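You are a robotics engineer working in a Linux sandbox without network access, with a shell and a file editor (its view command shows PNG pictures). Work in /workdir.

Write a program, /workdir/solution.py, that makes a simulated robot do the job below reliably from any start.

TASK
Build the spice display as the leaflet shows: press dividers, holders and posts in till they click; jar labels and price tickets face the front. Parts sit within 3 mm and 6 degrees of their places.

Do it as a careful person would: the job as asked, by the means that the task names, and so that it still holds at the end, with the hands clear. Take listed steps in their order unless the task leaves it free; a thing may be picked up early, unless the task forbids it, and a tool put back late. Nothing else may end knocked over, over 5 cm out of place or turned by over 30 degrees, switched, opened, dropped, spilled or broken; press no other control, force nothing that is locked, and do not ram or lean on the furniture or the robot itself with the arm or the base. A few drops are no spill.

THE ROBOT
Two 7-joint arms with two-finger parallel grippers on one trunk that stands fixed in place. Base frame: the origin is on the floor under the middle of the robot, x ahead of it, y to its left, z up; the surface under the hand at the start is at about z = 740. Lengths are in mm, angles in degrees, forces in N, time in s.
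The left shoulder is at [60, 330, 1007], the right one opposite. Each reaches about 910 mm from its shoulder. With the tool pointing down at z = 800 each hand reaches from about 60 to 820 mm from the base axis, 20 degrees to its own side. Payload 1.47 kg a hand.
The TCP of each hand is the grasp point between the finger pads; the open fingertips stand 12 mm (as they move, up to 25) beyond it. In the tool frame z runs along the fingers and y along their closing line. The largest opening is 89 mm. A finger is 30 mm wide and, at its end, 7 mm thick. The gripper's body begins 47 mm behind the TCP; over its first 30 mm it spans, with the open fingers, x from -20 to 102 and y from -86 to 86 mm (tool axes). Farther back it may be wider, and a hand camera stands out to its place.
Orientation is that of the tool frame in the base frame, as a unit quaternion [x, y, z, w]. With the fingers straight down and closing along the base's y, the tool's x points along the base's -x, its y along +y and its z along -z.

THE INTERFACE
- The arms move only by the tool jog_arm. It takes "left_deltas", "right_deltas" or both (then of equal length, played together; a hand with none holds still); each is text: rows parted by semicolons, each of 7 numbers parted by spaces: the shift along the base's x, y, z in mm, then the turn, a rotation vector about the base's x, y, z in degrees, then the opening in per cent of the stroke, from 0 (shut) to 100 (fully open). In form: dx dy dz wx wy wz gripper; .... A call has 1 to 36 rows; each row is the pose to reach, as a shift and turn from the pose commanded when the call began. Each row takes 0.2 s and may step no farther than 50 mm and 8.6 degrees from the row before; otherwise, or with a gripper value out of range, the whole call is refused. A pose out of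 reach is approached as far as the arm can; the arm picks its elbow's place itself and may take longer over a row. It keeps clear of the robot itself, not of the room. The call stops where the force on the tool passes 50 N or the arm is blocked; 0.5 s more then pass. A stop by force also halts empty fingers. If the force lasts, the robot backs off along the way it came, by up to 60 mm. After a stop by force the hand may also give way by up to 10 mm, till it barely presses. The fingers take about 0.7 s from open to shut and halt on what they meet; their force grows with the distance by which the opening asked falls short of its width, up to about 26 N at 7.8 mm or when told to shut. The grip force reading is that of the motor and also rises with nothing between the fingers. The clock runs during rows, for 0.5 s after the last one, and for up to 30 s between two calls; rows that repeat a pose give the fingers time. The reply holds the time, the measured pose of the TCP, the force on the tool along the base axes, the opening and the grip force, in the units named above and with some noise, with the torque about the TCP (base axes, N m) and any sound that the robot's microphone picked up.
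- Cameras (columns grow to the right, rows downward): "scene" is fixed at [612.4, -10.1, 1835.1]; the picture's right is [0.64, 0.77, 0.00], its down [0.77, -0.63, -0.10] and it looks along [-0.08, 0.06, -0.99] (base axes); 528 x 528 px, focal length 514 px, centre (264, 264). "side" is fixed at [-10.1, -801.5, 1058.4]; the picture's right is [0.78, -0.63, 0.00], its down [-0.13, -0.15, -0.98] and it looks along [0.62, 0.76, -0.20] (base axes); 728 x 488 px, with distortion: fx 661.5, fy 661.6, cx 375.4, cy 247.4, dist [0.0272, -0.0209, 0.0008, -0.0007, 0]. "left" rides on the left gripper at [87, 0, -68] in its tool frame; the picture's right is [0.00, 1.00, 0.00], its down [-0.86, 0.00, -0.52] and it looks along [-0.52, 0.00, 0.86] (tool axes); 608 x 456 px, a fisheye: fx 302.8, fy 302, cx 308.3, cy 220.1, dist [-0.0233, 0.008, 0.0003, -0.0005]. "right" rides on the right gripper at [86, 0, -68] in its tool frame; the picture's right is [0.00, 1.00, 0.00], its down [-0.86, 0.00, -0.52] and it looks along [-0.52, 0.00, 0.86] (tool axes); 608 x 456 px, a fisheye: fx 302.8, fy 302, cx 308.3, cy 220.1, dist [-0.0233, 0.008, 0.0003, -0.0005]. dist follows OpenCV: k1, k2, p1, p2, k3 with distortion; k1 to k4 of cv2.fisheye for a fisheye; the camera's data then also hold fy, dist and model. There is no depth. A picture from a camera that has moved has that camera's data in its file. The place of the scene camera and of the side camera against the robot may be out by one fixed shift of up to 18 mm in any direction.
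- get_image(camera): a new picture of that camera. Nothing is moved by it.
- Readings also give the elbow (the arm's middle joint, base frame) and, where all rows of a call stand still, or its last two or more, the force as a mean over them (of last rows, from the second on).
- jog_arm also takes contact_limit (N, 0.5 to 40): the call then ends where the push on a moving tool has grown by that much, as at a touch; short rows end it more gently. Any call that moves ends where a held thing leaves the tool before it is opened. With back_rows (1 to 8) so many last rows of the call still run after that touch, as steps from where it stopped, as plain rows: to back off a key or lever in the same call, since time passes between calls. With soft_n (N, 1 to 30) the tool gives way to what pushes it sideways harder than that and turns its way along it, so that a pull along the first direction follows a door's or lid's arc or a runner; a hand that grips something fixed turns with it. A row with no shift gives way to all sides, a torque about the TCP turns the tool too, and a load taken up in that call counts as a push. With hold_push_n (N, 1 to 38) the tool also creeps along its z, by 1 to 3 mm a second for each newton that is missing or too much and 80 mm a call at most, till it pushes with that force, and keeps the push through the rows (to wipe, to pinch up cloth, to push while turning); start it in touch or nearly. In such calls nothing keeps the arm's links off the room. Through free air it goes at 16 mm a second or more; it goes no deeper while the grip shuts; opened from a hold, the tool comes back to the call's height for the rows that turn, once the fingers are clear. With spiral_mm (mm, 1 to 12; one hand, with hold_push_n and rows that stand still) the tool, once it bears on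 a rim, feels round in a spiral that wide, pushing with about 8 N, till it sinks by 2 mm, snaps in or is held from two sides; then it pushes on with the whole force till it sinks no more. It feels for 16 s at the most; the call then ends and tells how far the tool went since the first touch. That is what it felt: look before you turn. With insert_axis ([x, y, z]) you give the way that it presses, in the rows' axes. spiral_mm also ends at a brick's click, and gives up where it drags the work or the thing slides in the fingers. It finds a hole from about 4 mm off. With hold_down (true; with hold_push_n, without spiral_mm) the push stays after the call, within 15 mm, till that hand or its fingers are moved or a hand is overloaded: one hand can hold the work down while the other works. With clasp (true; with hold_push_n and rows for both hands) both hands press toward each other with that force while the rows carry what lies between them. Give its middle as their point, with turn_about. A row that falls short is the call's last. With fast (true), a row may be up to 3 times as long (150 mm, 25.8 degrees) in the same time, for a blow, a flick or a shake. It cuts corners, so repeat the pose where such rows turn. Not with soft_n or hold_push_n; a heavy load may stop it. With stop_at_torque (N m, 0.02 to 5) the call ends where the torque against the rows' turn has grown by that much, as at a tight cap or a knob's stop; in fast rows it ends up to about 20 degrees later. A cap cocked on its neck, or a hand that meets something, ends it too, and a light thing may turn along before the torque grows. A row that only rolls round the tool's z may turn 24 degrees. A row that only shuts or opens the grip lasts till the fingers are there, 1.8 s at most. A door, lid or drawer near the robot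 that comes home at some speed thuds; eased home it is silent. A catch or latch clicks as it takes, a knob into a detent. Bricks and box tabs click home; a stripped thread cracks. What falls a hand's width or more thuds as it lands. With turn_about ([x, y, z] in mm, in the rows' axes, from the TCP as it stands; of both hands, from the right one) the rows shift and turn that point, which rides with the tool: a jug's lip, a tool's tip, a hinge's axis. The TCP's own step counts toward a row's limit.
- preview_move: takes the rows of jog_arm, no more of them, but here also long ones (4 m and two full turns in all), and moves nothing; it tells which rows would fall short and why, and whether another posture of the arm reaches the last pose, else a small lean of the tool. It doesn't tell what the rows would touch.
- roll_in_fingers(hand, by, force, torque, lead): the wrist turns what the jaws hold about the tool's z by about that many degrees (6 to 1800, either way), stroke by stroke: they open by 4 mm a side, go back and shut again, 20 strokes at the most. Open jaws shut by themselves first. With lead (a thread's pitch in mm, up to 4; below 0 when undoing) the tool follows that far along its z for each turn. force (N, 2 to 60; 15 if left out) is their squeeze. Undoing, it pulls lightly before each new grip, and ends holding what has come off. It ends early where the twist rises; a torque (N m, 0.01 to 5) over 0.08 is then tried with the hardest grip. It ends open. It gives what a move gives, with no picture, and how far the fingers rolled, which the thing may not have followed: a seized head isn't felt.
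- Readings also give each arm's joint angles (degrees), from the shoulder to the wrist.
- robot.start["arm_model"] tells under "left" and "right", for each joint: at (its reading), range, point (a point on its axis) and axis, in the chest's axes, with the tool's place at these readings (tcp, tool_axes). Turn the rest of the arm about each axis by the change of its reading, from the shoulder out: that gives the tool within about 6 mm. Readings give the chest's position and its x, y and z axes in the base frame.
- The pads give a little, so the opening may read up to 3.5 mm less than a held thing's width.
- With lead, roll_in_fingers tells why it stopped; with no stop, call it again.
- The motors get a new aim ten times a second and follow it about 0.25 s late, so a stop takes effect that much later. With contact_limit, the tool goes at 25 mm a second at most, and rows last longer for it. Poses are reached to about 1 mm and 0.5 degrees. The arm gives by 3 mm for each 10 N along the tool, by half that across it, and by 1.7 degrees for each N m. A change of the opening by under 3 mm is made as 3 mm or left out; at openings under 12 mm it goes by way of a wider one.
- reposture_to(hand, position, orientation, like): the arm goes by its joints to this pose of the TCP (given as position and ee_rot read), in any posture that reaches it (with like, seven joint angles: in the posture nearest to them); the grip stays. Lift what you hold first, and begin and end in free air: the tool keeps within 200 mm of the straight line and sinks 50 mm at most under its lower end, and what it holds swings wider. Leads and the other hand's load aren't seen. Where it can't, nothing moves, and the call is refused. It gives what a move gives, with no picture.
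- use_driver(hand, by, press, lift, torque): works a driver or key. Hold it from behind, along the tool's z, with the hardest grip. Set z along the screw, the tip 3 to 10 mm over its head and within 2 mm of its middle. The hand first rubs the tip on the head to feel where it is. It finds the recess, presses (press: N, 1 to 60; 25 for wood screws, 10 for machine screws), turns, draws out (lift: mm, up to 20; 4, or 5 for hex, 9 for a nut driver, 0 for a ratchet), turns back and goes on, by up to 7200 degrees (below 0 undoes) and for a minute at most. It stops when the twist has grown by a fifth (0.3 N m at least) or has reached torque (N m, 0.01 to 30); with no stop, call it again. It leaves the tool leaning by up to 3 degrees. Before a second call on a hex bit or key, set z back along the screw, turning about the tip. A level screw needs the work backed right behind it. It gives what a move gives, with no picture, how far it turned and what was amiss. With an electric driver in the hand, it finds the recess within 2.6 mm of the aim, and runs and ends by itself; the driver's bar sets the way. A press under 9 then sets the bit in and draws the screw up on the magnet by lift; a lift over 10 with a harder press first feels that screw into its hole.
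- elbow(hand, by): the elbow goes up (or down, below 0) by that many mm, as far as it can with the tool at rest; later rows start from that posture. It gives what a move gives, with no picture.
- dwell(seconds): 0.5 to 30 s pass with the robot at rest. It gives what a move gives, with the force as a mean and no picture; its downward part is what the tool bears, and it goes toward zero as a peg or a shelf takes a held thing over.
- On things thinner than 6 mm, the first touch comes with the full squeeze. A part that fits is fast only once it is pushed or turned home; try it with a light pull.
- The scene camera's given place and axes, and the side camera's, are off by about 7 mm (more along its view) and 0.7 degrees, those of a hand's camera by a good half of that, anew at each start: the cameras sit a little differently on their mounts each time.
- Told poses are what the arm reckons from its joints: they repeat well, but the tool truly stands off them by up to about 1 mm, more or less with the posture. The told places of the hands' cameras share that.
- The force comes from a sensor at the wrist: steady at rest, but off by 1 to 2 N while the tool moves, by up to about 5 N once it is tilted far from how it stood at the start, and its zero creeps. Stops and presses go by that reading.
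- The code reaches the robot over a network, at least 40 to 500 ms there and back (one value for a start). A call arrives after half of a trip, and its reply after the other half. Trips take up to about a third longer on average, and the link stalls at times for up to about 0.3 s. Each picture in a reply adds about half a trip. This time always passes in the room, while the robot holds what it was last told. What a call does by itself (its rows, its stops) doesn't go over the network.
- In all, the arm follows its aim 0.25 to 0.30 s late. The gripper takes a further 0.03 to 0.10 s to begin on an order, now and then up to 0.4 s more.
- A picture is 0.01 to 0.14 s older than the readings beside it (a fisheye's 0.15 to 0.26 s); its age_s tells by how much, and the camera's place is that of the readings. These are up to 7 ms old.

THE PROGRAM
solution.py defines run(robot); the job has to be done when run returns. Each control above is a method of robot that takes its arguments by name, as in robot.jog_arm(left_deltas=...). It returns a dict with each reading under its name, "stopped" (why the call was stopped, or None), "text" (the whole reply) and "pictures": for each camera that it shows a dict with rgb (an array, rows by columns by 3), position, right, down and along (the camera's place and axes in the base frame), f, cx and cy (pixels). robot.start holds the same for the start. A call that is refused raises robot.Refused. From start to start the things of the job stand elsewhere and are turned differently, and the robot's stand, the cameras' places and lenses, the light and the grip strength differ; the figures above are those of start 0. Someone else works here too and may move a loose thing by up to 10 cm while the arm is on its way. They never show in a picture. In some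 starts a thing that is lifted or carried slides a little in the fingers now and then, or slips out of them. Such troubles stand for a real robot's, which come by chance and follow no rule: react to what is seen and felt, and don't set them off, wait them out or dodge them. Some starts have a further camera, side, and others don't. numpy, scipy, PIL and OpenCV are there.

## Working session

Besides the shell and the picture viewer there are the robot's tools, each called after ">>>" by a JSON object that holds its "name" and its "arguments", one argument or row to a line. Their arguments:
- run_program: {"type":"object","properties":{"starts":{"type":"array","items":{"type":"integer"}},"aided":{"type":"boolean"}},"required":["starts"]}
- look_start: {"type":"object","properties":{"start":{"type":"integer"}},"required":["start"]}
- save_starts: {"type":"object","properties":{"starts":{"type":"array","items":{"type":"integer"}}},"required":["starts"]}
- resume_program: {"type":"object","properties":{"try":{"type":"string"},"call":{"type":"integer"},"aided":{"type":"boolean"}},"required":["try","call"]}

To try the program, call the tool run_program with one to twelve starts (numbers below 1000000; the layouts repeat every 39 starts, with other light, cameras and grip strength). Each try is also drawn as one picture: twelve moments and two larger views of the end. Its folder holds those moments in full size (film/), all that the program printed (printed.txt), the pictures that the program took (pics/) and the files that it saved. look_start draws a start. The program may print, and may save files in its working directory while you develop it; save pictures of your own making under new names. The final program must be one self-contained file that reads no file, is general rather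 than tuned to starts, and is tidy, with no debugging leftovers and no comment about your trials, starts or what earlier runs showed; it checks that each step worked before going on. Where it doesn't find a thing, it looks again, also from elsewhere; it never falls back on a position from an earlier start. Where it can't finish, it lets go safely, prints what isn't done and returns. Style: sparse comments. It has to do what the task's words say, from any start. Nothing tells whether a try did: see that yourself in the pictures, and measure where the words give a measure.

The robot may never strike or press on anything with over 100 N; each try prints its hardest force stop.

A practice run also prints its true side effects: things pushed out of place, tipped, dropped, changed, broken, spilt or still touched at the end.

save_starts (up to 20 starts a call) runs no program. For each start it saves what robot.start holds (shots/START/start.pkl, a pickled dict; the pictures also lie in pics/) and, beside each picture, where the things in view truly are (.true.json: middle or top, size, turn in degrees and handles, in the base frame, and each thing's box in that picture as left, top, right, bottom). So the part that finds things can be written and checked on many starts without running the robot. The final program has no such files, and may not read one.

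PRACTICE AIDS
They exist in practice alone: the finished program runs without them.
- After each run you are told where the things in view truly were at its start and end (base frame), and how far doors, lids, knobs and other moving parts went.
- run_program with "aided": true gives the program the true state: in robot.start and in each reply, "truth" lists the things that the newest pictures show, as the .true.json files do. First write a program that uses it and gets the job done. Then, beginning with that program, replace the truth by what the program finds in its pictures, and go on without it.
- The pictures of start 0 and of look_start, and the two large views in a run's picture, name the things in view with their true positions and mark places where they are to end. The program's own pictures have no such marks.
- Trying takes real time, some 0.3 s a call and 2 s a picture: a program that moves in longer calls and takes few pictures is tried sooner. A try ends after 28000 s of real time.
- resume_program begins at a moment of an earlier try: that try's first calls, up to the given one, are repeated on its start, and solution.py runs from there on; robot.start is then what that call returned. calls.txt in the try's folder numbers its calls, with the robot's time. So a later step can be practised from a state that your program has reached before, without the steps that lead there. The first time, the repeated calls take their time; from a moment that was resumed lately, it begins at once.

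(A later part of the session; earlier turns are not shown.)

```bash
cd /workdir && cat src/a_shapes.py
```

```text
"""Builds the spice display: dividers, posts, holders, tickets, back jars, front jars, sign.

Lengths are in mm. A pose is a 4x4 matrix. A part's frame has its origin in the middle of the face
it stands on, z up, and -x to the front of the finished display.
"""
import functools
import itertools

import cv2
import numpy as np
from scipy import ndimage
from scipy.optimize import least_squares
from scipy.spatial import cKDTree
from scipy.spatial.transform import Rotation

X, Y, Z = np.eye(3)
RNG = np.random.default_rng(0)


class Trouble(Exception):
    """A step did not work; the part has to be looked for and tried again."""


# ---------------------------------------------------------------- geometry

def unit(v):
    v = np.asarray(v, float)
    return v / (np.linalg.norm(v, axis=-1, keepdims=True) + 1e-12)


def norm(v):
    return np.linalg.norm(v, axis=-1)


def turn(axis, degrees):
    return Rotation.from_rotvec(np.radians(degrees) * np.asarray(axis, float)).as_matrix()


def rotvec(R):
    return Rotation.from_matrix(R[:3, :3]).as_rotvec(degrees=True)


def pose(p=(0, 0, 0), R=None):
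    T = np.eye(4)
    T[:3, 3] = p
    if R is not None:
        T[:3, :3] = R
    return T


def flat(x, y, z, yaw=0.0):
    return pose((x, y, z), turn(Z, yaw))


def inv(T):
    return pose(-T[:3, :3].T @ T[:3, 3], T[:3, :3].T)


def moved(T, points):
    return np.asarray(points, float) @ T[:3, :3].T + T[:3, 3]


def shifted(T, d):
    return pose(T[:3, 3] + d, T[:3, :3])


def yaw_of(T):
    return np.degrees(np.arctan2(T[1, 0] - T[0, 1], T[0, 0] + T[1, 1]))


def angle(a, b):
    return np.degrees(np.arccos(np.clip(unit(a) @ unit(b), -1, 1)))


def wrap(degrees):
    return (degrees + 180) % 360 - 180


def heading(degrees):
    a = np.radians(degrees)
    return np.stack([np.cos(a), np.sin(a), np.zeros_like(a)], -1)


def tool_axes(yaw, pitch=0.0):
    """Fingers down, camera looking toward the heading yaw; pitch swings the fingers that way."""
    return turn(Z, yaw) @ turn(Y, 180 - pitch)


# ---------------------------------------------------------------- shapes

class Prism:
    """A convex outline drawn out along one axis, with samples of its edges and faces."""

    def __init__(self, outline, lo, hi, axis=2, seen=True):
        a = np.asarray(outline, float)
        order = np.roll([0, 1, 2], axis + 1)
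        lift = lambda q, h: np.c_[q, np.broadcast_to(h, len(q))][:, order]
        side = np.roll(a, -1, 0) - a
        out = lift(unit(side[:, ::-1] * [1, -1]), 0)
        up = np.eye(3)[axis]
        self.seen = seen
        self.corners = np.r_[lift(a, lo), lift(a, hi)]
        self.normals = np.r_[out, [up, -up]]
        self.offsets = (self.corners @ self.normals.T).max(0)
        self.lines = []
        n = len(a)
        for i in range(n):
            j = (i + 1) % n
            self.lines.append((self.corners[i], self.corners[j], out[i], -up))
            self.lines.append((self.corners[n + i], self.corners[n + j], out[i], up))
            self.lines.append((self.corners[i], self.corners[n + i], out[i], out[i - 1]))
        self.plan = a, lo, hi, lift, out, up
        self.frame = np.concatenate([np.linspace(p, q, int(norm(q - p) // 30) + 2) for p, q, _, _ in self.lines])

    def skin(self, step):
        """Points on the faces with their normals and areas."""
        a, lo, hi, lift, out, up = self.plan
        ticks = lambda p, q: p + (q - p) * (np.arange(m := max(1, round((q - p) / step))) + .5) / m
        run = np.r_[0, np.cumsum(norm(np.roll(a, -1, 0) - a))]
        s, h = [g.ravel() for g in np.meshgrid(ticks(0, max(run[-1], 6 * step)), ticks(lo, hi))]
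        s = s * run[-1] / max(run[-1], 6 * step)
        ring = np.stack([np.interp(s, run, np.r_[a[:, k], a[0, k]]) for k in (0, 1)], 1)
        parts = [(lift(ring, h), out[np.searchsorted(run, s) - 1], run[-1] * (hi - lo))]
        grid = np.stack(np.meshgrid(*map(ticks, a.min(0), a.max(0))), -1).reshape(-1, 2)
        grid = grid[(lift(grid, lo) @ out.T <= self.offsets[:-2]).all(1)]
        area = cv2.contourArea(a.astype(np.float32))
        parts += [(lift(grid, h), np.tile(n, (len(grid), 1)), area) for h, n in ((hi, up), (lo, -up))]
        return np.concatenate([np.c_[p, n, np.full(len(p), w / len(p))] for p, n, w in parts])


def box(x, y, z, seen=True):
    x, y, z = [(-v, v) if np.isscalar(v) else sorted(v) for v in (x, y, z)]
    return Prism([(x[0], y[0]), (x[1], y[0]), (x[1], y[1]), (x[0], y[1])], *z, seen=seen)


def rod(radius, lo, hi, x=0, y=0, seen=True):
    n = 32 if radius > 12 else 16
    return Prism(heading(np.arange(n) * 360 / n)[:, :2] * radius * 1.004 + (x, y), lo, hi, seen=seen)


class Shape:
    """A union of prisms."""

    def __init__(self, prisms, step=4.0, marks=()):
        self.normals = np.concatenate([p.normals for p in prisms])
        self.offsets = np.concatenate([p.offsets for p in prisms])
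        self.first = np.cumsum([0] + [len(p.offsets) for p in prisms[:-1]])
        self.corners = np.concatenate([p.corners for p in prisms])
        self.prisms = prisms
        self.lo, self.hi = self.corners.min(0), self.corners.max(0)
        self.centre, self.radius = (self.lo + self.hi) / 2, norm(self.hi - self.lo) / 2
        edges, rims = [], []
        for lines, seen in [(p.lines, p.seen) for p in prisms] + [(marks, True)]:
            for a, b, n1, n2 in lines:
                length = norm(b - a)
                m = max(1, round(length / step))
                points = a + (b - a) * ((np.arange(m) + .5) / m)[:, None]
                rims.append(points)
                if seen:
                    edges.append(np.c_[points, np.tile(np.r_[(b - a) / length, n1, n2, length / m], (m, 1))])
        edges = np.concatenate(edges)
        self.edges = edges[self.distance(edges[:, :3]) > -.2]
        skin = np.concatenate([p.skin(step) for p in prisms])
        self.skin = skin[self.distance(skin[:, :3] + .3 * skin[:, 3:6]) > 0]
        points = np.concatenate([self.corners] + rims + [self.skin[:, :3]])
        self.points = points[np.unique(np.round(points / (.8 * step)), axis=0, return_index=True)[1]]

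    def distance(self, points):
        """Negative inside; outside, never more than the true distance."""
        return np.maximum.reduceat(points @ self.normals.T - self.offsets, self.first, axis=1).min(1)

    def hides(self, eye, points, grow=0.0, short=1.0):
        """Whether the line from the eye to a little short of each point passes through the shape."""
        d = points - eye
        slope = d @ self.normals.T
        slope[abs(slope) < 1e-9] = 1e-9
        t = (self.offsets + grow - self.normals @ eye) / slope
        enter = np.maximum.reduceat(np.where(slope < 0, t, 0), self.first, axis=1)
        leave = np.minimum.reduceat(np.where(slope > 0, t, (1 - short / norm(d))[:, None]), self.first, axis=1)
        return (np.maximum(enter, 0) < leave).any(1)


def circle_marks(holes):
    return [(a, b, Z, Z) for x, y, r in holes
            for ring in [heading(np.arange(13) * 30) * r * 1.02 + (x, y, 0)] for a, b in zip(ring, ring[1:])]


def divider_outline():
    arc = heading(np.linspace(0, 90, 5))[:, :2] * 10
    return np.r_[[(0, -50)], arc[::-1] * (1, -1) + (30, -40), arc + (30, 40), [(0, 50)]]


# The kit, and its places as the leaflet's plan shows them.
TABLE_TO_MAT, TABLE_TO_BASE, CAP = 12, 18, 66
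FLOORS = ('base', 'parts mat', 'jar mat')
PAINTS = {'base': 'white', 'parts mat': 'blue', 'jar mat': 'blue', 'leaflet': 'pale', 'divider': 'dark', 'post': 'any',
          'holder': 'pale', 'sign': 'green'}
LANES = {'red': 58, 'yellow': 0, 'green': -58}
DIVIDER_PLACES = [(-8, y, 0) for y in (87, 29, -29, -87)]
POST_PLACES = [(68, y, 0) for y in (80, -80)]
HOLDER_X, JAR_ROWS, SIGN_PLACE, TICKET_Z = -70, (21, -31), (68, 0, 115), 4
HOLES = np.array([(HOLDER_X, y + d, 3.7) for y in LANES.values() for d in (-16, 16)]
                 + [(x + d, y, 3.7) for x, y, _ in DIVIDER_PLACES for d in (-34, 34)]
                 + [(x, y, 4.7) for x, y, _ in POST_PLACES])
MAT_DIVIDERS = [(-80, y, 0) for y in (78, 26, -26, -78)]
MAT_POSTS = [(117, y, 10) for y in (60, -60)]
MAT_HOLDERS = [(15, y, 0) for y in (82, 0, -82)]
MAT_TICKETS = [(-100, y, 0) for y in (80, 0, -80)]

SHAPES = {
    'base': Shape([box(85, 110, (-16, 0)), box((48, 54), 100, (0, 24))], 6, circle_marks(HOLES)),
    'parts mat': Shape([box(145, 120, (-12, 0))] + [rod(10.5, 0, 34, x, y) for x, y, _ in MAT_POSTS], 8),
    'jar mat': Shape([box(145, 120, (-12, 0))] + [box((x - 1.5, x + 1.5), 105, (0, 14)) for x in (-104, -96)], 8),
    'divider': Shape([Prism(divider_outline(), -2.5, 2.5, axis=1), box(50, 4.5, (0, 2))]
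                     + [rod(3.3, -8, 0, x, 0) for x in (-34, 34)]),
    'post': Shape([rod(6.5, 0, 115), rod(3.7, 115, 133), rod(4.3, -10, 0)]),
    'holder': Shape([box(5, 24, (4, 20)), box(6, 24, (0, 4)), box(6, (24, 26), (0, 20)), box(6, (-26, -24), (0, 20))]
                    + [rod(3.3, -8, 0, 0, y) for y in (-16, 16)], 3),
    'ticket': Shape([box(1, 22, (0, 36))], 3),
    'jar': Shape([rod(22.5, 0, 66), rod(23, 66, 84)], 5),
    'sign': Shape([box(6, 74, (0, 55)), rod(9, 0, 55, 0, 80), rod(9, 0, 55, 0, -80)], 5),
}


class Thing:
    """A part or fixture, and where it is believed to be (None while that is unknown)."""

    def __init__(self, kind, where=None, colour=None, shape=None):
        self.kind, self.pose, self.colour = kind, where, colour
        self.shape = shape or SHAPES[kind]
        self.paint, self.placed = colour or PAINTS.get(kind), False

    def __str__(self):
        return f'{self.colour} {self.kind}' if self.colour else self.kind

    @property
    def centre(self):
        return moved(self.pose, self.shape.centre)

    def distance(self, points, within=40.0):
        """The least distance of the points from the thing, if it is under within."""
        q = moved(inv(self.pose), points)
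        q = q[((q > self.shape.lo - within) & (q < self.shape.hi + within)).all(1)]
        return min(self.shape.distance(q).min(), within) if len(q) else within


def fingertip(gap):
    """How far the fingertips stand beyond the TCP at this opening."""
    return np.interp(gap, [0, 13, 30, 49, 70, 89], [25, 25, 24, 22, 18, 12])


@functools.cache
def gripper(gap, camera=True):
    """The hand in the tool frame, at a whole number of mm of opening."""
    tip, h = fingertip(gap), gap / 2
    knee = np.interp(gap, [0, 49, 89], [-34, -44, -60])
    prisms = [box(28, 52, (-90, -46)), box(37, 52, (-160, -90)), box((-60, -33), 22, (-122, -82))]
    if camera:
        prisms += [box((76, 113), 14, (-101, -65)), Prism([(-127, 37), (-115, 37), (-88, 85), (-98, 88)], -5, 5, axis=1)]
    for s in (-1, 1):
        link = np.array([(h + 2, tip - 42), (h + 2, -46), (h + 44, knee - 22), (h + 52, knee - 8),
                         (h + 48, knee), (h + 14, tip - 42)]) * (s, 1)
        hull = cv2.convexHull(link.astype(np.float32))[:, 0]
        prisms += [box(16, (s * h, s * (h + 7)), (tip - 11, tip)),
                   box(16, (s * h, s * (h + 13)), (tip - 42, tip - 11)), Prism(hull, -15, 15, axis=0)]
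    return Shape(prisms, 5)
```

```bash
cd /workdir && cat src/b_vision.py src/b_vision2.py
```

```text
# ---------------------------------------------------------------- pictures

class View:
    """A picture, its camera's place, and the robot's parts that may hide things in it."""

    def __init__(self, picture):
        u, _, vt = np.linalg.svd(np.array([picture[k] for k in ('right', 'down', 'along')], float).T)
        self.pose = pose(picture['position'], u @ vt)
        self.rgb = np.asarray(picture['rgb'], np.uint8)
        self.f = np.array([picture['f'], picture.get('fy', picture['f'])], float)
        self.c = np.array([picture['cx'], picture['cy']], float)
        self.fisheye = np.r_[picture['dist'][3::-1], 1] if picture.get('model') == 'fisheye' else None
        self.white, self.blockers, self.maps = np.full(3, 170.0), [], {}

    @property
    def eye(self):
        return self.pose[:3, 3]

    def project(self, points):
        q = (points - self.eye) @ self.pose[:3, :3]
        if self.fisheye is None:
            return q[..., :2] / np.maximum(q[..., 2:], 1) * self.f + self.c
        r = norm(q[..., :2]) + 1e-9
        t = np.minimum(np.arctan2(r, q[..., 2]), 1.8)
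        return q[..., :2] * (t * np.polyval(self.fisheye, t * t) / r)[..., None] * self.f + self.c

    def rays(self, uv):
        xy = (uv - self.c) / self.f
        r = t = norm(xy) + 1e-9
        if self.fisheye is not None:
            for _ in range(5):
                t = r / np.polyval(self.fisheye, t * t)
            xy = xy * (np.tan(t) / r)[..., None]
        return unit(np.concatenate([xy, np.ones_like(xy[..., :1])], -1)) @ self.pose[:3, :3].T

    def on_level(self, uv, z):
        d = self.rays(uv)
        return self.eye + d * ((z - self.eye[2]) / np.minimum(d[..., 2], -1e-3))[..., None]

    def inside(self, uv, border=3):
        ok = ((uv > border) & (uv < np.array(self.rgb.shape[1::-1]) - 1 - border)).all(-1)
        return ok if self.fisheye is None else ok & (norm((uv - self.c) / self.f) < 1.04)


def sample(image, uv):
    flat_uv = np.asarray(uv, np.float32).reshape(-1, 2)
    padded = np.resize(flat_uv, (len(flat_uv) // 512 + 1, 512, 2))
    values = cv2.remap(image, padded, None, cv2.INTER_LINEAR, borderMode=cv2.BORDER_REPLICATE)
    return values.reshape(-1, *image.shape[2:])[:len(flat_uv)].reshape(uv.shape[:-1] + image.shape[2:])


def unhidden(eye, points, things, grow=0.0):
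    free = np.ones(len(points), bool)
    d = points - eye
    for thing in things:
        to_centre = thing.centre - eye
        nearest = d * np.clip(d @ to_centre / (d * d).sum(1), 0, 1)[:, None]
        test = free & (norm(nearest - to_centre) < thing.shape.radius + grow)
        if test.any():
            T = inv(thing.pose)
            free[test] = ~thing.shape.hides(moved(T, eye), moved(T, points[test]), grow, 2.5 + 2 * grow)
    return free


# ---------------------------------------------------------------- the base's holes

HOLE_POINTS = HOLES * (1, 1, 0)


def dark_spots(view):
    """Middles of small round spots that are much darker than a bright surround."""
    grey = view.rgb.astype(np.float32).mean(2)
    disc = cv2.getStructuringElement(cv2.MORPH_ELLIPSE, (9, 9) if view.fisheye is None else (25, 25))
    surround = cv2.morphologyEx(cv2.GaussianBlur(grey, (0, 0), 1), cv2.MORPH_CLOSE, disc)
    depth = 1 - cv2.GaussianBlur(grey, (0, 0), .6) / np.maximum(surround, 1)
    labels, _ = ndimage.label((depth > .3) & (surround > .55 * np.percentile(grey, 90)))
    spots = []
    for i, window in enumerate(ndimage.find_objects(labels), 1):
        mask = labels[window] == i
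        if 2 < mask.sum() < 450 and mask.mean() > .5 and max(mask.shape) < 2.6 * min(mask.shape):
            weight = mask * np.minimum(depth[window] - .3, .1)
            spots.append(np.add(ndimage.center_of_mass(weight), [s.start for s in window])[::-1])
    return np.reshape(spots, (-1, 2))


def match_holes(view, z):
    """The base pose at height z that puts most of its holes on dark spots, and how many."""
    spots = view.on_level(dark_spots(view), z)
    spots = spots[norm(spots - view.eye) < 1500]
    best = 0, None
    for yaw in np.arange(-60, 60.1, 1.5):
        votes = (spots[:, None] - HOLE_POINTS @ turn(Z, yaw).T).reshape(-1, 3)
        for near in sorted(cKDTree(votes).query_ball_point(votes, 5.5), key=len)[-1:]:
            score = len(near) - norm(votes[near].std(0)) / 5
            if score > best[0]:
                best = score, flat(*votes[near].mean(0), yaw)
    return best


def calibrate(sets, base):
    """Each camera's place on its hand and the base's pose, from sets of views of different turn and tilt.

    Also tells how many views of each set showed the holes.
    """
    views = [(k, view) for k, views in enumerate(sets) for view in views]
    told = [inv(views[0].anchor) @ views[0].pose for views in sets]
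    rims = (HOLE_POINTS[:, None] + 5 * heading(np.arange(4) * 90)).reshape(-1, 3)
    spots, pairs = [dark_spots(view) for _, view in views], []
    weights = np.r_[np.zeros(4), np.tile([.03] * 3 + [.4] * 3, len(sets)), np.full(3 * len(views), .4)]

    def unpack(x):
        return base @ flat(*x[:4]), [M @ pose(m[:3], turn(m[3:], 1)) for M, m in zip(told, x[4:].reshape(-1, 6))]

    def holes(x):
        B, mounts = unpack(x[:4 + 6 * len(sets)])
        for (k, view), sag in zip(views, x[4 + 6 * len(sets):].reshape(-1, 3)):
            view.pose = shifted(view.anchor @ mounts[k], sag)
            yield view.project(moved(B, HOLE_POINTS))

    def paired(view, B, uv, seen, limit):
        whole = unhidden(view.eye, moved(B, rims), view.blockers + [Thing('base', B)]).reshape(-1, 4).all(1)
        return pair_up(np.where(whole[:, None], uv, -99), seen, limit)

    def misses(x):
        return np.concatenate([(uv[i] - seen).ravel() for uv, (i, seen) in zip(holes(x), pairs)] + [x * weights])

    for (_, view), seen in zip(views, spots):
        count, own = match_holes(view, base[2, 3])
        limit = 7 * (count > 5 and norm(own[:3, 3] - base[:3, 3]) < 60)
        own = own if limit else base
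        pairs.append(paired(view, own, view.project(moved(own, HOLE_POINTS)), seen, limit))
    x = np.zeros(len(weights))
    for limit in (3, 1.2, 1.0):
        x = least_squares(misses, x, loss='soft_l1', f_scale=.3).x
        B, mounts = unpack(x[:4 + 6 * len(sets)])
        pairs = [paired(view, B, uv, seen, limit) for (_, view), uv, seen in zip(views, holes(x), spots)]
    note('calibrated', x[4:4 + 6 * len(sets)], [len(i) for i, _ in pairs], misses(x).std())  #dev
    return B, mounts, [sum(len(i) >= 6 for (j, _), (i, _) in zip(views, pairs) if j == k) for k in range(len(sets))]


def pair_up(expected, seen, limit):
    if not len(seen):
        return np.zeros(0, int), np.zeros((0, 2))
    distance, index = cKDTree(seen).query(expected)
    return np.flatnonzero(distance < limit), seen[index[distance < limit]]


def plate_colour(views, base):
    points = moved(base, [(x, y, 0) for x in (-56, -25, -8, 8) for y in range(-95, 96, 10)])
    colours = np.concatenate([sample(view.rgb, uv[view.inside(uv) & unhidden(view.eye, points, view.blockers, 3)])
                              for view in views for uv in [view.project(points)]]).astype(float)
    return np.median(colours[colours.sum(1) >= np.median(colours.sum(1))], 0)


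# ---------------------------------------------------------------- colour

def soft(x, edge, width):
    return .5 + .5 * np.tanh((x - edge) / width)


def logs(view):
    if 'logs' not in view.maps:
        blurred = cv2.GaussianBlur(view.rgb.astype(np.float32), (0, 0), .7)
        view.maps['logs'] = np.log((blurred + 6) / (view.white + 6)).astype(np.float32)
    return view.maps['logs']


def likeness(view, paint):
    """For each pixel, from 0 to 1, how like that paint it is; the base plate counts as white."""
    if paint not in view.maps:
        L = cv2.GaussianBlur(logs(view), (0, 0), .6)
        a, b, light = L[..., 0] - L[..., 1], L[..., 1] - L[..., 2], L.mean(2)
        grey = lambda width: soft(-abs(a + b + .03), -width, .06) * soft(-abs(a - b), -.22, .06)
        view.maps[paint] = {
            'red': lambda: soft(a, .48, .1),
            'yellow': lambda: soft(b, .62, .12) * soft(-abs(a - .2), -.25, .08),
            'green': lambda: soft(b - a, .42, .1) * soft(-a, .2, .08),
            'blue': lambda: soft(-a - b, .31, .06) * soft(-b, .07, .05) * soft(light, -1.75, .15),
            'wood': lambda: soft(a + b, .28, .07) * soft(-abs(b - a - .1), -.22, .06) * soft(-b, -.52, .08) * soft(light, -1.5, .2),
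            'white': lambda: grey(.2) * soft(light, -.6, .15),
            'pale': lambda: grey(.22) * soft(light, -1.15, .15),
            'dark': lambda: np.maximum(grey(.34) * soft(-light, 1.1, .15), soft(-light, 1.7, .15) * soft(-abs(a - b), -.3, .1)),
            'ground': lambda: np.maximum(likeness(view, 'blue'), likeness(view, 'wood')),
            'any': lambda: 1 - likeness(view, 'ground'),
        }[paint]().astype(np.float32)
    return view.maps[paint]


def covered(view, things, grow=2):
    """The pixels that the things take up."""
    mask = np.zeros(view.rgb.shape[:2], np.uint8)
    for thing in things:
        for prism in thing.shape.prisms:
            points = moved(thing.pose, prism.frame)
            ahead = unit(points - view.eye) @ view.pose[:3, 2]
            if ahead.max() > .3:
                uv = view.project(points[ahead > -.1])
                cv2.fillConvexPoly(mask, cv2.convexHull(np.round(uv).astype(np.int32)), 1)
    return cv2.dilate(mask, np.ones((2 * grow + 1,) * 2, np.uint8)) > 0


def evidence(view, paint, others):
    """For each pixel: up to 1 for the paint, down to -1 for bare table, mat or base, 0 on other known things."""
    base = covered(view, [t for t in others if t.kind == 'base'], 1)
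    if paint == 'blue':
        E = likeness(view, 'blue') - likeness(view, 'wood')
    else:
        E = likeness(view, paint) - np.maximum(likeness(view, 'ground'), base * likeness(view, 'white'))
    if paint in ('pale', 'any'):
        E[base] = 0
    E[covered(view, [t for t in others if t.kind not in FLOORS] + view.blockers)] = 0
    if 'valid' not in view.maps:
        view.maps['valid'] = view.inside(np.stack(np.indices(E.shape)[::-1], -1), 1)
    return E * view.maps['valid']


def nudged(T, centre, frame, twists):
    """Poses T after each shift and turn (about centre), given in the axes of frame."""
    R = Rotation.from_rotvec(twists[:, 3:] @ frame.T, degrees=True).as_matrix()
    poses = np.tile(np.eye(4), (len(twists), 1, 1))
    poses[:, :3, :3] = R @ T[:3, :3]
    poses[:, :3, 3] = centre + twists[:, :3] @ frame.T + R @ (T[:3, 3] - centre)
    return poses


def maximise(score, size, rounds=7, count=200):
    """Cross-entropy search round 0, with a first spread of 1."""
    mean, root = np.zeros(size), np.eye(size)
    for _ in range(rounds):
        trials = mean + RNG.standard_normal((count, size)) @ root
        trials[0] = mean
        values = score(trials)
        best = trials[np.argsort(-values)[:count // 10]]
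        root = np.linalg.cholesky(.75 * np.cov(best.T).reshape(size, size) + .25 * root.T @ root).T
        mean = best[:5].mean(0)
    return mean


class Blotch:
    """Judges poses of a thing by the colours that its faces would cover."""

    def __init__(self, thing, views, others):
        self.thing, self.views = thing, views
        skin = thing.shape.skin
        keep = np.random.default_rng(1).permutation(len(skin))[:260]
        self.skin, self.area = skin[keep], skin[keep, 6] * len(skin) / len(keep)
        self.main = self.skin[:, 2] > CAP if thing.kind == 'jar' else np.ones(len(keep), bool)
        self.maps = [[evidence(view, paint, others) for paint in (thing.paint, 'any')[:1 + (thing.kind == 'jar')]] for view in views]

    def __call__(self, poses):
        """For each pose, the area that speaks for it less that against, and the whole area in sight."""
        R = poses[:, :3, :3].transpose(0, 2, 1)
        points, normals = self.skin[:, :3] @ R + poses[:, None, :3, 3], self.skin[:, 3:6] @ R
        score = whole = 0
        for view, maps in zip(self.views, self.maps):
            facing = np.maximum((unit(view.eye - points) * normals).sum(2), 0) * self.area * np.where(self.main, 1, .15)
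            uv = view.project(points)
            E = np.where(self.main, sample(maps[0], uv), sample(maps[-1], uv))
            score, whole = score + (facing * E).sum(1), whole + (facing * abs(E)).sum(1)
        return score / len(self.views), whole / len(self.views)

    def share(self, T):
        """From -1 to 1: how far the colours agree with that pose; near 0 also where little of it is seen."""
        score, whole = self(T[None])
        return score[0] / (whole[0] + .02 * self.area.sum())

    def improve(self, T, spread):
        centre, spread = moved(T, self.thing.shape.centre), np.array(spread, float)
        poses = lambda x: nudged(T, centre, np.eye(3), x * spread)
        pull = .001 * self.area.sum()
        return poses(maximise(lambda x: self(poses(x))[0] - pull * (x * x).sum(1), 6, count=120)[None])[0]


# ---------------------------------------------------------------- edges

class Outline:
    """The edges of a thing that a view should show, and the image edges found across each of them."""

    def __init__(self, thing, T, view, others, moves, reach):
        edges = thing.shape.edges
        eye = moved(inv(T), view.eye)
        towards = eye - edges[:, :3]
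        first, second = (edges[:, 6:9] * towards).sum(1) > 0, (edges[:, 9:12] * towards).sum(1) > 0
        bend = (edges[:, 6:9] * edges[:, 9:12]).sum(1)
        keep = (first != second) | (first & second & ((bend < .8) | (bend > .9999)))
        keep[keep] = ~thing.shape.hides(eye, edges[keep, :3], -.15)
        points = moved(T, edges[:, :3])
        keep[keep] = view.inside(view.project(points[keep]), 5)
        keep[keep] = unhidden(view.eye, points[keep], others, .3) & unhidden(view.eye, points[keep], view.blockers, 1.5)
        edges, points, rim = edges[keep], points[keep], (first != second)[keep]
        self.uv = uv = view.project(points)
        along = view.project(points + edges[:, 3:6] @ T[:3, :3].T) - uv
        self.weight = np.minimum(norm(along) * edges[:, 12], 8) / 4 * np.where(rim, 1, .6)
        along = unit(along)
        across = along[:, ::-1] * (1, -1)
        outward = view.project(points + (edges[:, 6:9] + edges[:, 9:12]) @ T[:3, :3].T) - uv
        across *= np.where((across * outward).sum(1) < 0, -1, 1)[:, None]
        self.slopes = np.stack([((view.project(moved(U, edges[:, :3])) - uv) * across).sum(1) for U in moves], 1) * 20
        steps = np.arange(-reach - 2, reach + 2.1, .5)
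        line = uv[:, None] + across[:, None] * steps[:, None]
        profile = sum(sample(logs(view), line + along[:, None] * t) for t in (-2, -.7, .7, 2)) / 4
        change = norm(profile[:, 2:] - profile[:, :-2])
        before, here, after = change[:, :-2], change[:, 1:-1], change[:, 2:]
        strength = np.where((here > before) & (here >= after), here ** 2 / (here ** 2 + .003 + .25 * here), 0) ** .7
        if thing.paint not in ('any', 'pale') or thing.kind == 'holder':
            inner = sample(likeness(view, thing.paint), line[:, 2:-2] - 1.5 * across[:, None])
            painted = rim & (edges[:, 2] > CAP - 1 if thing.kind == 'jar' else True)
            strength *= np.where(painted[:, None], .45 + .75 * inner, 1)
        place = steps[2:-2] + .25 * (before - after) / np.minimum(before - 2 * here + after, -1e-9)
        best = np.argsort(-strength, 1)[:, :6]
        self.found, self.strength = np.take_along_axis(place, best, 1), np.take_along_axis(strength, best, 1)


def fit(thing, views, others, spread, frame=np.eye(3), start=None):
    """Lays the thing's edges on those in the views. spread: how far off it may be (mm, degrees) in the frame's axes.

    Returns the pose, the share of the edges that was met, and the length of edge in sight (px).
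    """
    start = thing.pose if start is None else start
    centre = moved(start, thing.shape.centre)
    basis = np.diag(np.array(spread, float))[np.array(spread) > 0]
    at = lambda x: nudged(start, centre, frame, np.atleast_2d(x) @ basis)
    x, size = np.zeros(len(basis)), len(basis)
    pixels = max(view.f[0] / norm(centre - view.eye) for view in views)
    wide = 2.2 * pixels * np.hypot(max(spread[:3]), np.radians(max(spread[3:])) * thing.shape.radius * .7)
    for scale, blur in ((1, 1.3), (.3, .9), (0, .7)):
        reach = int(np.clip(wide * scale + 3, 4, 30))
        outlines = [Outline(thing, at(x)[0], view, others, at(x + np.eye(size) / 20), reach) for view in views]
        weight, slopes, found, strength = (np.concatenate([getattr(o, name) for o in outlines])
                                           for name in ('weight', 'slopes', 'found', 'strength'))
        if weight.sum() < 4:
            return start, 0.0, 0.0
        step = np.zeros(size)
        if scale:
            grid = np.arange(-reach - 3, reach + 3.1, .5)
            table = (strength[..., None] * np.exp(-.5 * ((grid - found[..., None]) / blur) ** 2)).max(1)
            rows = np.arange(len(table))

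            def score(trials):
                index = np.clip(np.round((trials * scale @ slopes.T - grid[0]) * 2), 0, len(grid) - 1).astype(int)
                return table[rows, index] @ weight - .5 * ((x + trials * scale) ** 2).sum(1)

            step = scale * maximise(score, size, count=500)
        for _ in range(6):
            miss = found - (slopes @ step)[:, None]
            pull = strength * np.exp(-.5 * (miss / blur) ** 2)
            pick = np.arange(len(miss)), pull.argmax(1)
            w = weight * pull[pick] / blur ** 2
            step += np.linalg.solve(slopes.T @ (w[:, None] * slopes) + np.eye(size), slopes.T @ (w * miss[pick]) - x - step)
        x = x + step
    met = weight @ (np.minimum(strength / .25, 1) * np.exp(-.5 * (miss / .9) ** 2)).max(1) / weight.sum()
    note('fit', thing, start, at(x)[0], met, 4 * weight.sum(), [view.id for view in views])  #dev
    return at(x)[0], met, 4 * weight.sum()
```

```bash
cd /workdir && cat src/c_arms.py
```

```text
# ---------------------------------------------------------------- arms

CAMERA = np.array([86.4, 0, -68])
STROKE = 88.8
LINK_RADII = (65, 62, 50, 44)
LINK_SHAPES = [Shape([rod(r, -.6 * r, length)], 40) for r, length in zip(LINK_RADII, (330, 380, 150, 20))]


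class Slipped(Trouble):
    """The held part has left the fingers."""


def eased(length, top):
    """Fractions of a way, one a row, with steps that grow to top and shrink again."""
    n = 1
    while (steps := np.minimum(np.minimum(np.arange(1, n + 1), np.arange(n, 0, -1)) / 3, 1)).sum() * top < length:
        n += 1
    return np.cumsum(steps) / steps.sum()


def glide(a, b, laps=0, step=40.0):
    """Poses along the line from a to b; laps adds whole turns about the vertical."""
    relative = b[:3, :3] @ a[:3, :3].T
    twist = yaw_of(relative)
    swing = rotvec(relative @ turn(Z, -twist))
    twist += 360 * laps
    shift = b[:3, 3] - a[:3, 3]
    rows = max(norm(shift) / step, np.hypot(twist, norm(swing)) / 7.8)
    return [pose(a[:3, 3] + t * shift, turn(swing, t) @ turn(Z, t * twist) @ a[:3, :3]) for t in eased(rows, 1)]


class Arm:
    def __init__(self, rig, side):
        self.rig, self.side = rig, side
        start = rig.robot.start
        model = start['arm_model'][side]
        chest = pose(start['chest position'], np.array(start['chest axes']).T)
        self.zero, self.limits = np.radians(model['at']), np.radians(model['range'])
        self.pivots, self.axes = moved(chest, model['point']), unit(np.array(model['axis']) @ chest[:3, :3].T)
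        self.tool = chest @ pose(model['tcp'], Rotation.from_matrix(np.array(model['tool_axes']).T).as_matrix())
        self.cross = np.array([np.cross(np.eye(3), a) for a in self.axes])
        self.square = self.cross @ self.cross
        self.shoulder = self.pivots[1]
        self.outward = np.sign(self.shoulder[1])
        self.home = pose(self.shoulder + (440, 70 * self.outward, 10), tool_axes(180))
        self.opening = 100.0
        self.held = self.grip = self.mount = None
        self.white = np.full(3, 170.0)

    def read(self, reply):
        value = lambda name: np.array(reply[f'{self.side}_{name}'], float)
        self.pose = pose(value('position'), Rotation.from_quat(value('ee_rot')).as_matrix())
        self.q, self.gap = np.radians(value('joint angles')), float(value('finger_gap'))
        self.force = value('mean force' if f'{self.side}_mean force' in reply else 'contact_force')
        if self.held:
            self.held.pose = self.pose @ self.grip

    @property
    def other(self):
        return next(arm for arm in self.rig.arms if arm is not self)

    # Kinematics

    def forward(self, q):
        d = (q - self.zero)[:, None, None]
        steps = np.eye(3) + np.sin(d) * self.cross + (1 - np.cos(d)) * self.square
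        R, t, pivots, axes = np.eye(3), np.zeros(3), np.empty((7, 3)), np.empty((7, 3))
        for i in range(7):
            pivots[i], axes[i] = R @ self.pivots[i] + t, R @ self.axes[i]
            R = R @ steps[i]
            t = pivots[i] - R @ self.pivots[i]
        return pose(t, R) @ self.tool, pivots, axes

    def solve(self, goal, q, upright=False):
        """Joint angles for the pose by least motion from q, as the controller finds them, or None."""
        for _ in range(25 if upright else 8):
            T, pivots, axes = self.forward(q)
            M = goal[:3, :3] @ T[:3, :3].T
            error = np.r_[(goal[:3, 3] - T[:3, 3]) / 300, (M - M.T)[[2, 0, 1], [1, 2, 0]] / 2]
            if norm(error) < 1.5e-3:
                return q
            J = np.r_[np.cross(axes, T[:3, 3] - pivots).T / 300, axes.T]
            J[:, 2] *= .3 if upright else 1
            step = J.T @ np.linalg.solve(J @ J.T + 1e-4 * np.eye(6), error)
            step[2] *= .3 if upright else 1
            q = q + step * min(1, .45 / abs(step).max())
        return None

    def slack(self, q):
        """Degrees to spare from the joints' limits, the stretched elbow and the straight wrist."""
        inside = np.minimum(q - self.limits[:, 0], self.limits[:, 1] - q).min()
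        return min(np.degrees(inside), 2 * (np.degrees(q[3]) - 38), np.degrees(q[5]))

    def posture(self, goal):
        """An elbow-up posture that reaches the pose with ease, or None."""
        wrist = goal[:3, 3] - 247 * goal[:3, 2] - self.shoulder
        if norm(wrist) > 725 or norm(wrist[:2]) < 170:
            return None
        q = np.radians([0, 20, 0, 95, 0, 65, 0])
        q[0] = np.arctan2(wrist[1], wrist[0]) * self.axes[0, 2]
        T, _, axes = self.forward(q)
        q[6] = np.radians(yaw_of(T[:3, :3].T @ goal[:3, :3])) * np.sign(axes[6] @ T[:3, 2])
        q = self.solve(goal, q, upright=True)
        if q is not None:
            q[6] = np.radians(wrap(np.degrees(q[6])))
        return q if q is not None and self.slack(q) > 14 else None

    def joints(self, q):
        T, pivots, _ = self.forward(q)
        return np.r_[pivots[[1, 3, 4, 6]], [T[:3, 3] - 160 * T[:3, 2]]]

    def bodies(self, camera=True):
        """The hand and the links as things."""
        joints = self.joints(self.q)
        things = [Thing('hand', self.pose, shape=gripper(round(self.gap), camera))]
        for a, b, shape in zip(joints, joints[1:], LINK_SHAPES):
            R = Rotation.align_vectors([b - a], [Z])[0].as_matrix()
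            things.append(Thing('link', pose(a, R), shape=shape))
        return things

    # Clearance

    def links_clear(self, q, obstacles):
        joints = self.joints(q)
        for a, b, radius in zip(joints, joints[1:], LINK_RADII):
            points = np.linspace(a, b, int(norm(b - a) // 40) + 2)
            if self.rig.room(points, obstacles, radius + 8) < radius + 8:
                return False
        return True

    def room(self, T, obstacles, within):
        """How far the hand and its load keep from the obstacles at that pose."""
        points = gripper(round(self.gap), True).points
        if self.held:
            points = np.r_[points, moved(self.grip, self.held.shape.points)]
        return self.rig.room(moved(T, points), obstacles, within)

    def obstacles(self):
        return [t for t in self.rig.things if t.pose is not None and t is not self.held] + self.other.bodies()

    def route(self, goal):
        """The lowest way up, across and down to the goal that the arm can follow, as three lists of poses."""
        obstacles, start = self.obstacles(), self.pose
        margins = (min(self.room(start, obstacles, 5), 5) - 1, 14, min(self.room(goal, obstacles, 5), 5) - 1)
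        level = lambda T, z: shifted(T, max(z - T[2, 3], 0) * Z)
        for draw, rise, laps in itertools.product((0, 70, 160), (0, 15, 30, 50, 75, 105, 140, 190, 250), (0, 1, -1)):
            z = min(start[2, 3], goal[2, 3]) + rise
            a, b = level(start, z), level(goal, z)
            if abs(yaw_of(b[:3, :3] @ a[:3, :3].T) + 360 * laps) > 350:
                continue
            across = glide(a, b, laps, 25 if draw else 40)
            for t, T in zip(np.linspace(0, 1, len(across) + 1)[1:], across):
                T[:2, 3] += draw * np.sin(np.pi * t) * unit((self.shoulder - T[:3, 3])[:2])
            legs = [glide(start, a, step=20), across, glide(b, goal, step=20)]
            if self.passable(legs, margins, obstacles):
                return legs
        return None

    def passable(self, legs, margins, obstacles):
        if min(self.room(legs[k][-1], obstacles, margins[1]) for k in (0, 1)) < margins[1]:
            return False
        q, postures, least = self.q, [], min(5, self.slack(self.q) - .5)
        for T in itertools.chain(*legs):
            q = self.solve(T, q)
            if q is None or self.slack(q) < least:
                return False
            postures.append(q)
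        before = self.pose
        for leg, margin in zip(legs, margins):
            for T in leg:
                if any(self.room(U, obstacles, margin + 1) < margin for U in (T, shifted(T, (before - T)[:3, 3] / 2))):
                    return False
                before = T
        return all(self.links_clear(q, obstacles) for q in postures[::-2][:-1])

    # Motion

    def jog(self, poses, **options):
        """Plays poses, taking the measured pose as the commanded one; tells whether a touch ended it."""
        rows = [np.r_[T[:3, 3] - self.pose[:3, 3], rotvec(T[:3, :3] @ self.pose[:3, :3].T), self.opening] for T in poses]
        text = ';'.join(' '.join(f'{v:.3f}' for v in row) for row in rows)
        reply = self.rig.call('jog_arm', **{f'{self.side}_deltas': text}, **options)
        if self.held and 'left the tool' in (reply['stopped'] or ''):
            raise Slipped(f'the {self.held} slipped out')
        if reply['stopped'] and not options:
            raise Trouble(reply['stopped'])
        return bool(reply['stopped'])

    def follow(self, poses):
        if norm(poses[-1][:3, 3] - self.pose[:3, 3]) < .2 and norm(rotvec(poses[-1] @ inv(self.pose))) < .15:
            return
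        while poses:
            n = next((i for i, T in enumerate(poses[:35]) if norm(rotvec(T @ inv(self.pose))) > 170), 35)
            part, poses = poses[:n], poses[n:]
            self.jog(part + part[-1:] * (not poses))
            if norm(part[-1][:3, 3] - self.pose[:3, 3]) > 15:
                raise Trouble(f'the {self.side} arm fell short')

    def line(self, goal, step=20.0):
        self.follow(glide(self.pose, goal, step=step))

    def settle(self, goal):
        for _ in range(3):
            if norm(goal[:3, 3] - self.pose[:3, 3]) > .35 or norm(rotvec(goal @ inv(self.pose))) > .3:
                self.line(goal)

    def feel(self, way, force, speed=3.0):
        """Moves by that vector, at most speed mm a row, till the push has grown by force."""
        n = int(np.clip(np.ceil(norm(way) / speed), 1, 34))
        poses = [shifted(self.pose, way * i / n) for i in [*range(1, n + 1), n, n]]
        return self.jog(poses, contact_limit=force)

    def set_gap(self, gap, rows=1):
        self.opening = float(np.clip(100 * gap / STROKE, 0, 100))
        self.jog([self.pose] * rows)

    def weigh(self):
        self.rig.call('dwell', seconds=.5)
        return self.force

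    def straighten(self):
        """Brings the elbow back over the arm's line; the tool may sway, so this needs free air."""
        like = self.posture(self.pose)
        if like is not None and abs(like - self.q).max() > np.radians(20):
            self.rig.call('reposture_to', hand=self.side, position=self.pose[:3, 3].tolist(), like=np.degrees(like).tolist(),
                          orientation=Rotation.from_matrix(self.pose[:3, :3]).as_quat().tolist())

    def tidy(self):
        if self.held or abs(self.q[2]) < np.radians(45):
            return
        like = self.posture(self.pose)
        if like is None or abs(like - self.q).max() > np.radians(80) or self.room(self.pose, self.obstacles(), 60) < 60:
            self.park()
        else:
            self.straighten()

    def travel(self, goal):
        self.tidy()
        legs = self.route(goal)
        if legs is None and not self.other.held and not self.other.parked():
            self.other.park()
            legs = self.route(goal)
        if legs is None and not self.parked():
            self.park()
            legs = self.route(goal)
        if legs is None:
            raise Trouble(f'the {self.side} arm has no free way')
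        for leg in legs:
            self.follow(leg)

    def parked(self):
        return norm(self.pose[:3, 3] - self.home[:3, 3]) < 20

    def park(self):
        near = pose(self.home[:3, 3], self.pose[:3, :3])
        for goal in (self.home, near):
            if (legs := self.route(goal)) is not None:
                break
        else:
            raise Trouble(f'the {self.side} arm has no free way home')
        for leg in legs:
            self.follow(leg)
        self.straighten()

    # Camera

    def look(self):
        view = View(self.rig.picture(self.side))
        view.anchor = pose(self.pose[:3, 3], view.pose[:3, :3])
        if self.mount is None:
            self.mount = inv(view.anchor) @ view.pose
        view.pose, view.white = view.anchor @ self.mount, self.white
        view.blockers = self.bodies(camera=False) + self.other.bodies()
        note('look', self, view)  #dev
        return view

    def viewpoint(self, target, azimuth, elevation, distance, lean):
        """The tool pose that puts the camera on that side of the target, the fingers leaning toward it."""
        eye = target + distance * (np.cos(np.radians(elevation)) * heading(azimuth) + np.sin(np.radians(elevation)) * Z)
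        R = tool_axes(azimuth + 180, lean)
        return pose(eye - R @ CAMERA, R)

    def watch(self, target, azimuths, elevation=55, distance=230, points=None, stray=60):
        """Looks at the target from as near to one of the azimuths as is free and unhidden; None if nowhere is."""
        self.tidy()
        options = []
        for centre, da, de, dd, aim in itertools.product(azimuths, range(-stray, stray + 1, 15), (0, -10, 12, 25),
                                                         (0, 45, 100), (10, 25, 40)):
            lean = 90 - (elevation + de) - aim
            if elevation + de <= 90 and -30 <= lean <= 50:
                T = self.viewpoint(target, centre + da, elevation + de, distance + dd, lean)
                swing = norm(rotvec(T @ inv(self.pose)))
                options.append((abs(da) / 15 + abs(de) / 8 + dd / 40 + abs(aim - 25) / 30 + abs(lean) / 40 + swing / 150, T))
        obstacles, tries = self.obstacles(), 0
        for _, T in sorted(options, key=lambda option: option[0]):
            if (q := self.posture(T)) is None or self.room(T, obstacles, 22) < 22 or not self.links_clear(q, obstacles):
                continue
            if points is not None and unhidden(moved(T, CAMERA), points, obstacles).mean() < .6:
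                continue
            if (legs := self.route(T)) is not None:
                for leg in legs:
                    self.follow(leg)
                return self.look()
            if (tries := tries + 1) == 5:
                break
        return None


class Rig:
    """The robot and what is known of the things round it."""

    def __init__(self, robot):
        self.robot, self.things, self.table, self.clicks = robot, [], 740.0, 0
        self.arms = [Arm(self, side) for side in ('left', 'right')]
        for arm in self.arms:
            arm.read(robot.start)

    def call(self, control, **arguments):
        try:
            reply = getattr(self.robot, control)(**arguments)
        except self.robot.Refused as refusal:
            raise Trouble(f'{control} was refused: {refusal}')
        for arm in self.arms:
            arm.read(reply)
        self.clicks += sum('snap' in line or 'click' in line for line in reply['text'].split('\n') if 'heard' in line)
        note('call', self, control, arguments, reply)  #dev
        return reply

    def picture(self, camera):
        return self.robot.get_image(camera=camera)['pictures'][camera]

    def room(self, points, obstacles, within):
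        lo, hi = points.min(0), points.max(0)
        least = min(within, lo[2] - self.table)
        for thing in obstacles:
            centre = thing.centre
            if norm(centre - np.clip(centre, lo, hi)) < thing.shape.radius + within:
                least = min(least, thing.distance(points, within))
        return least
```

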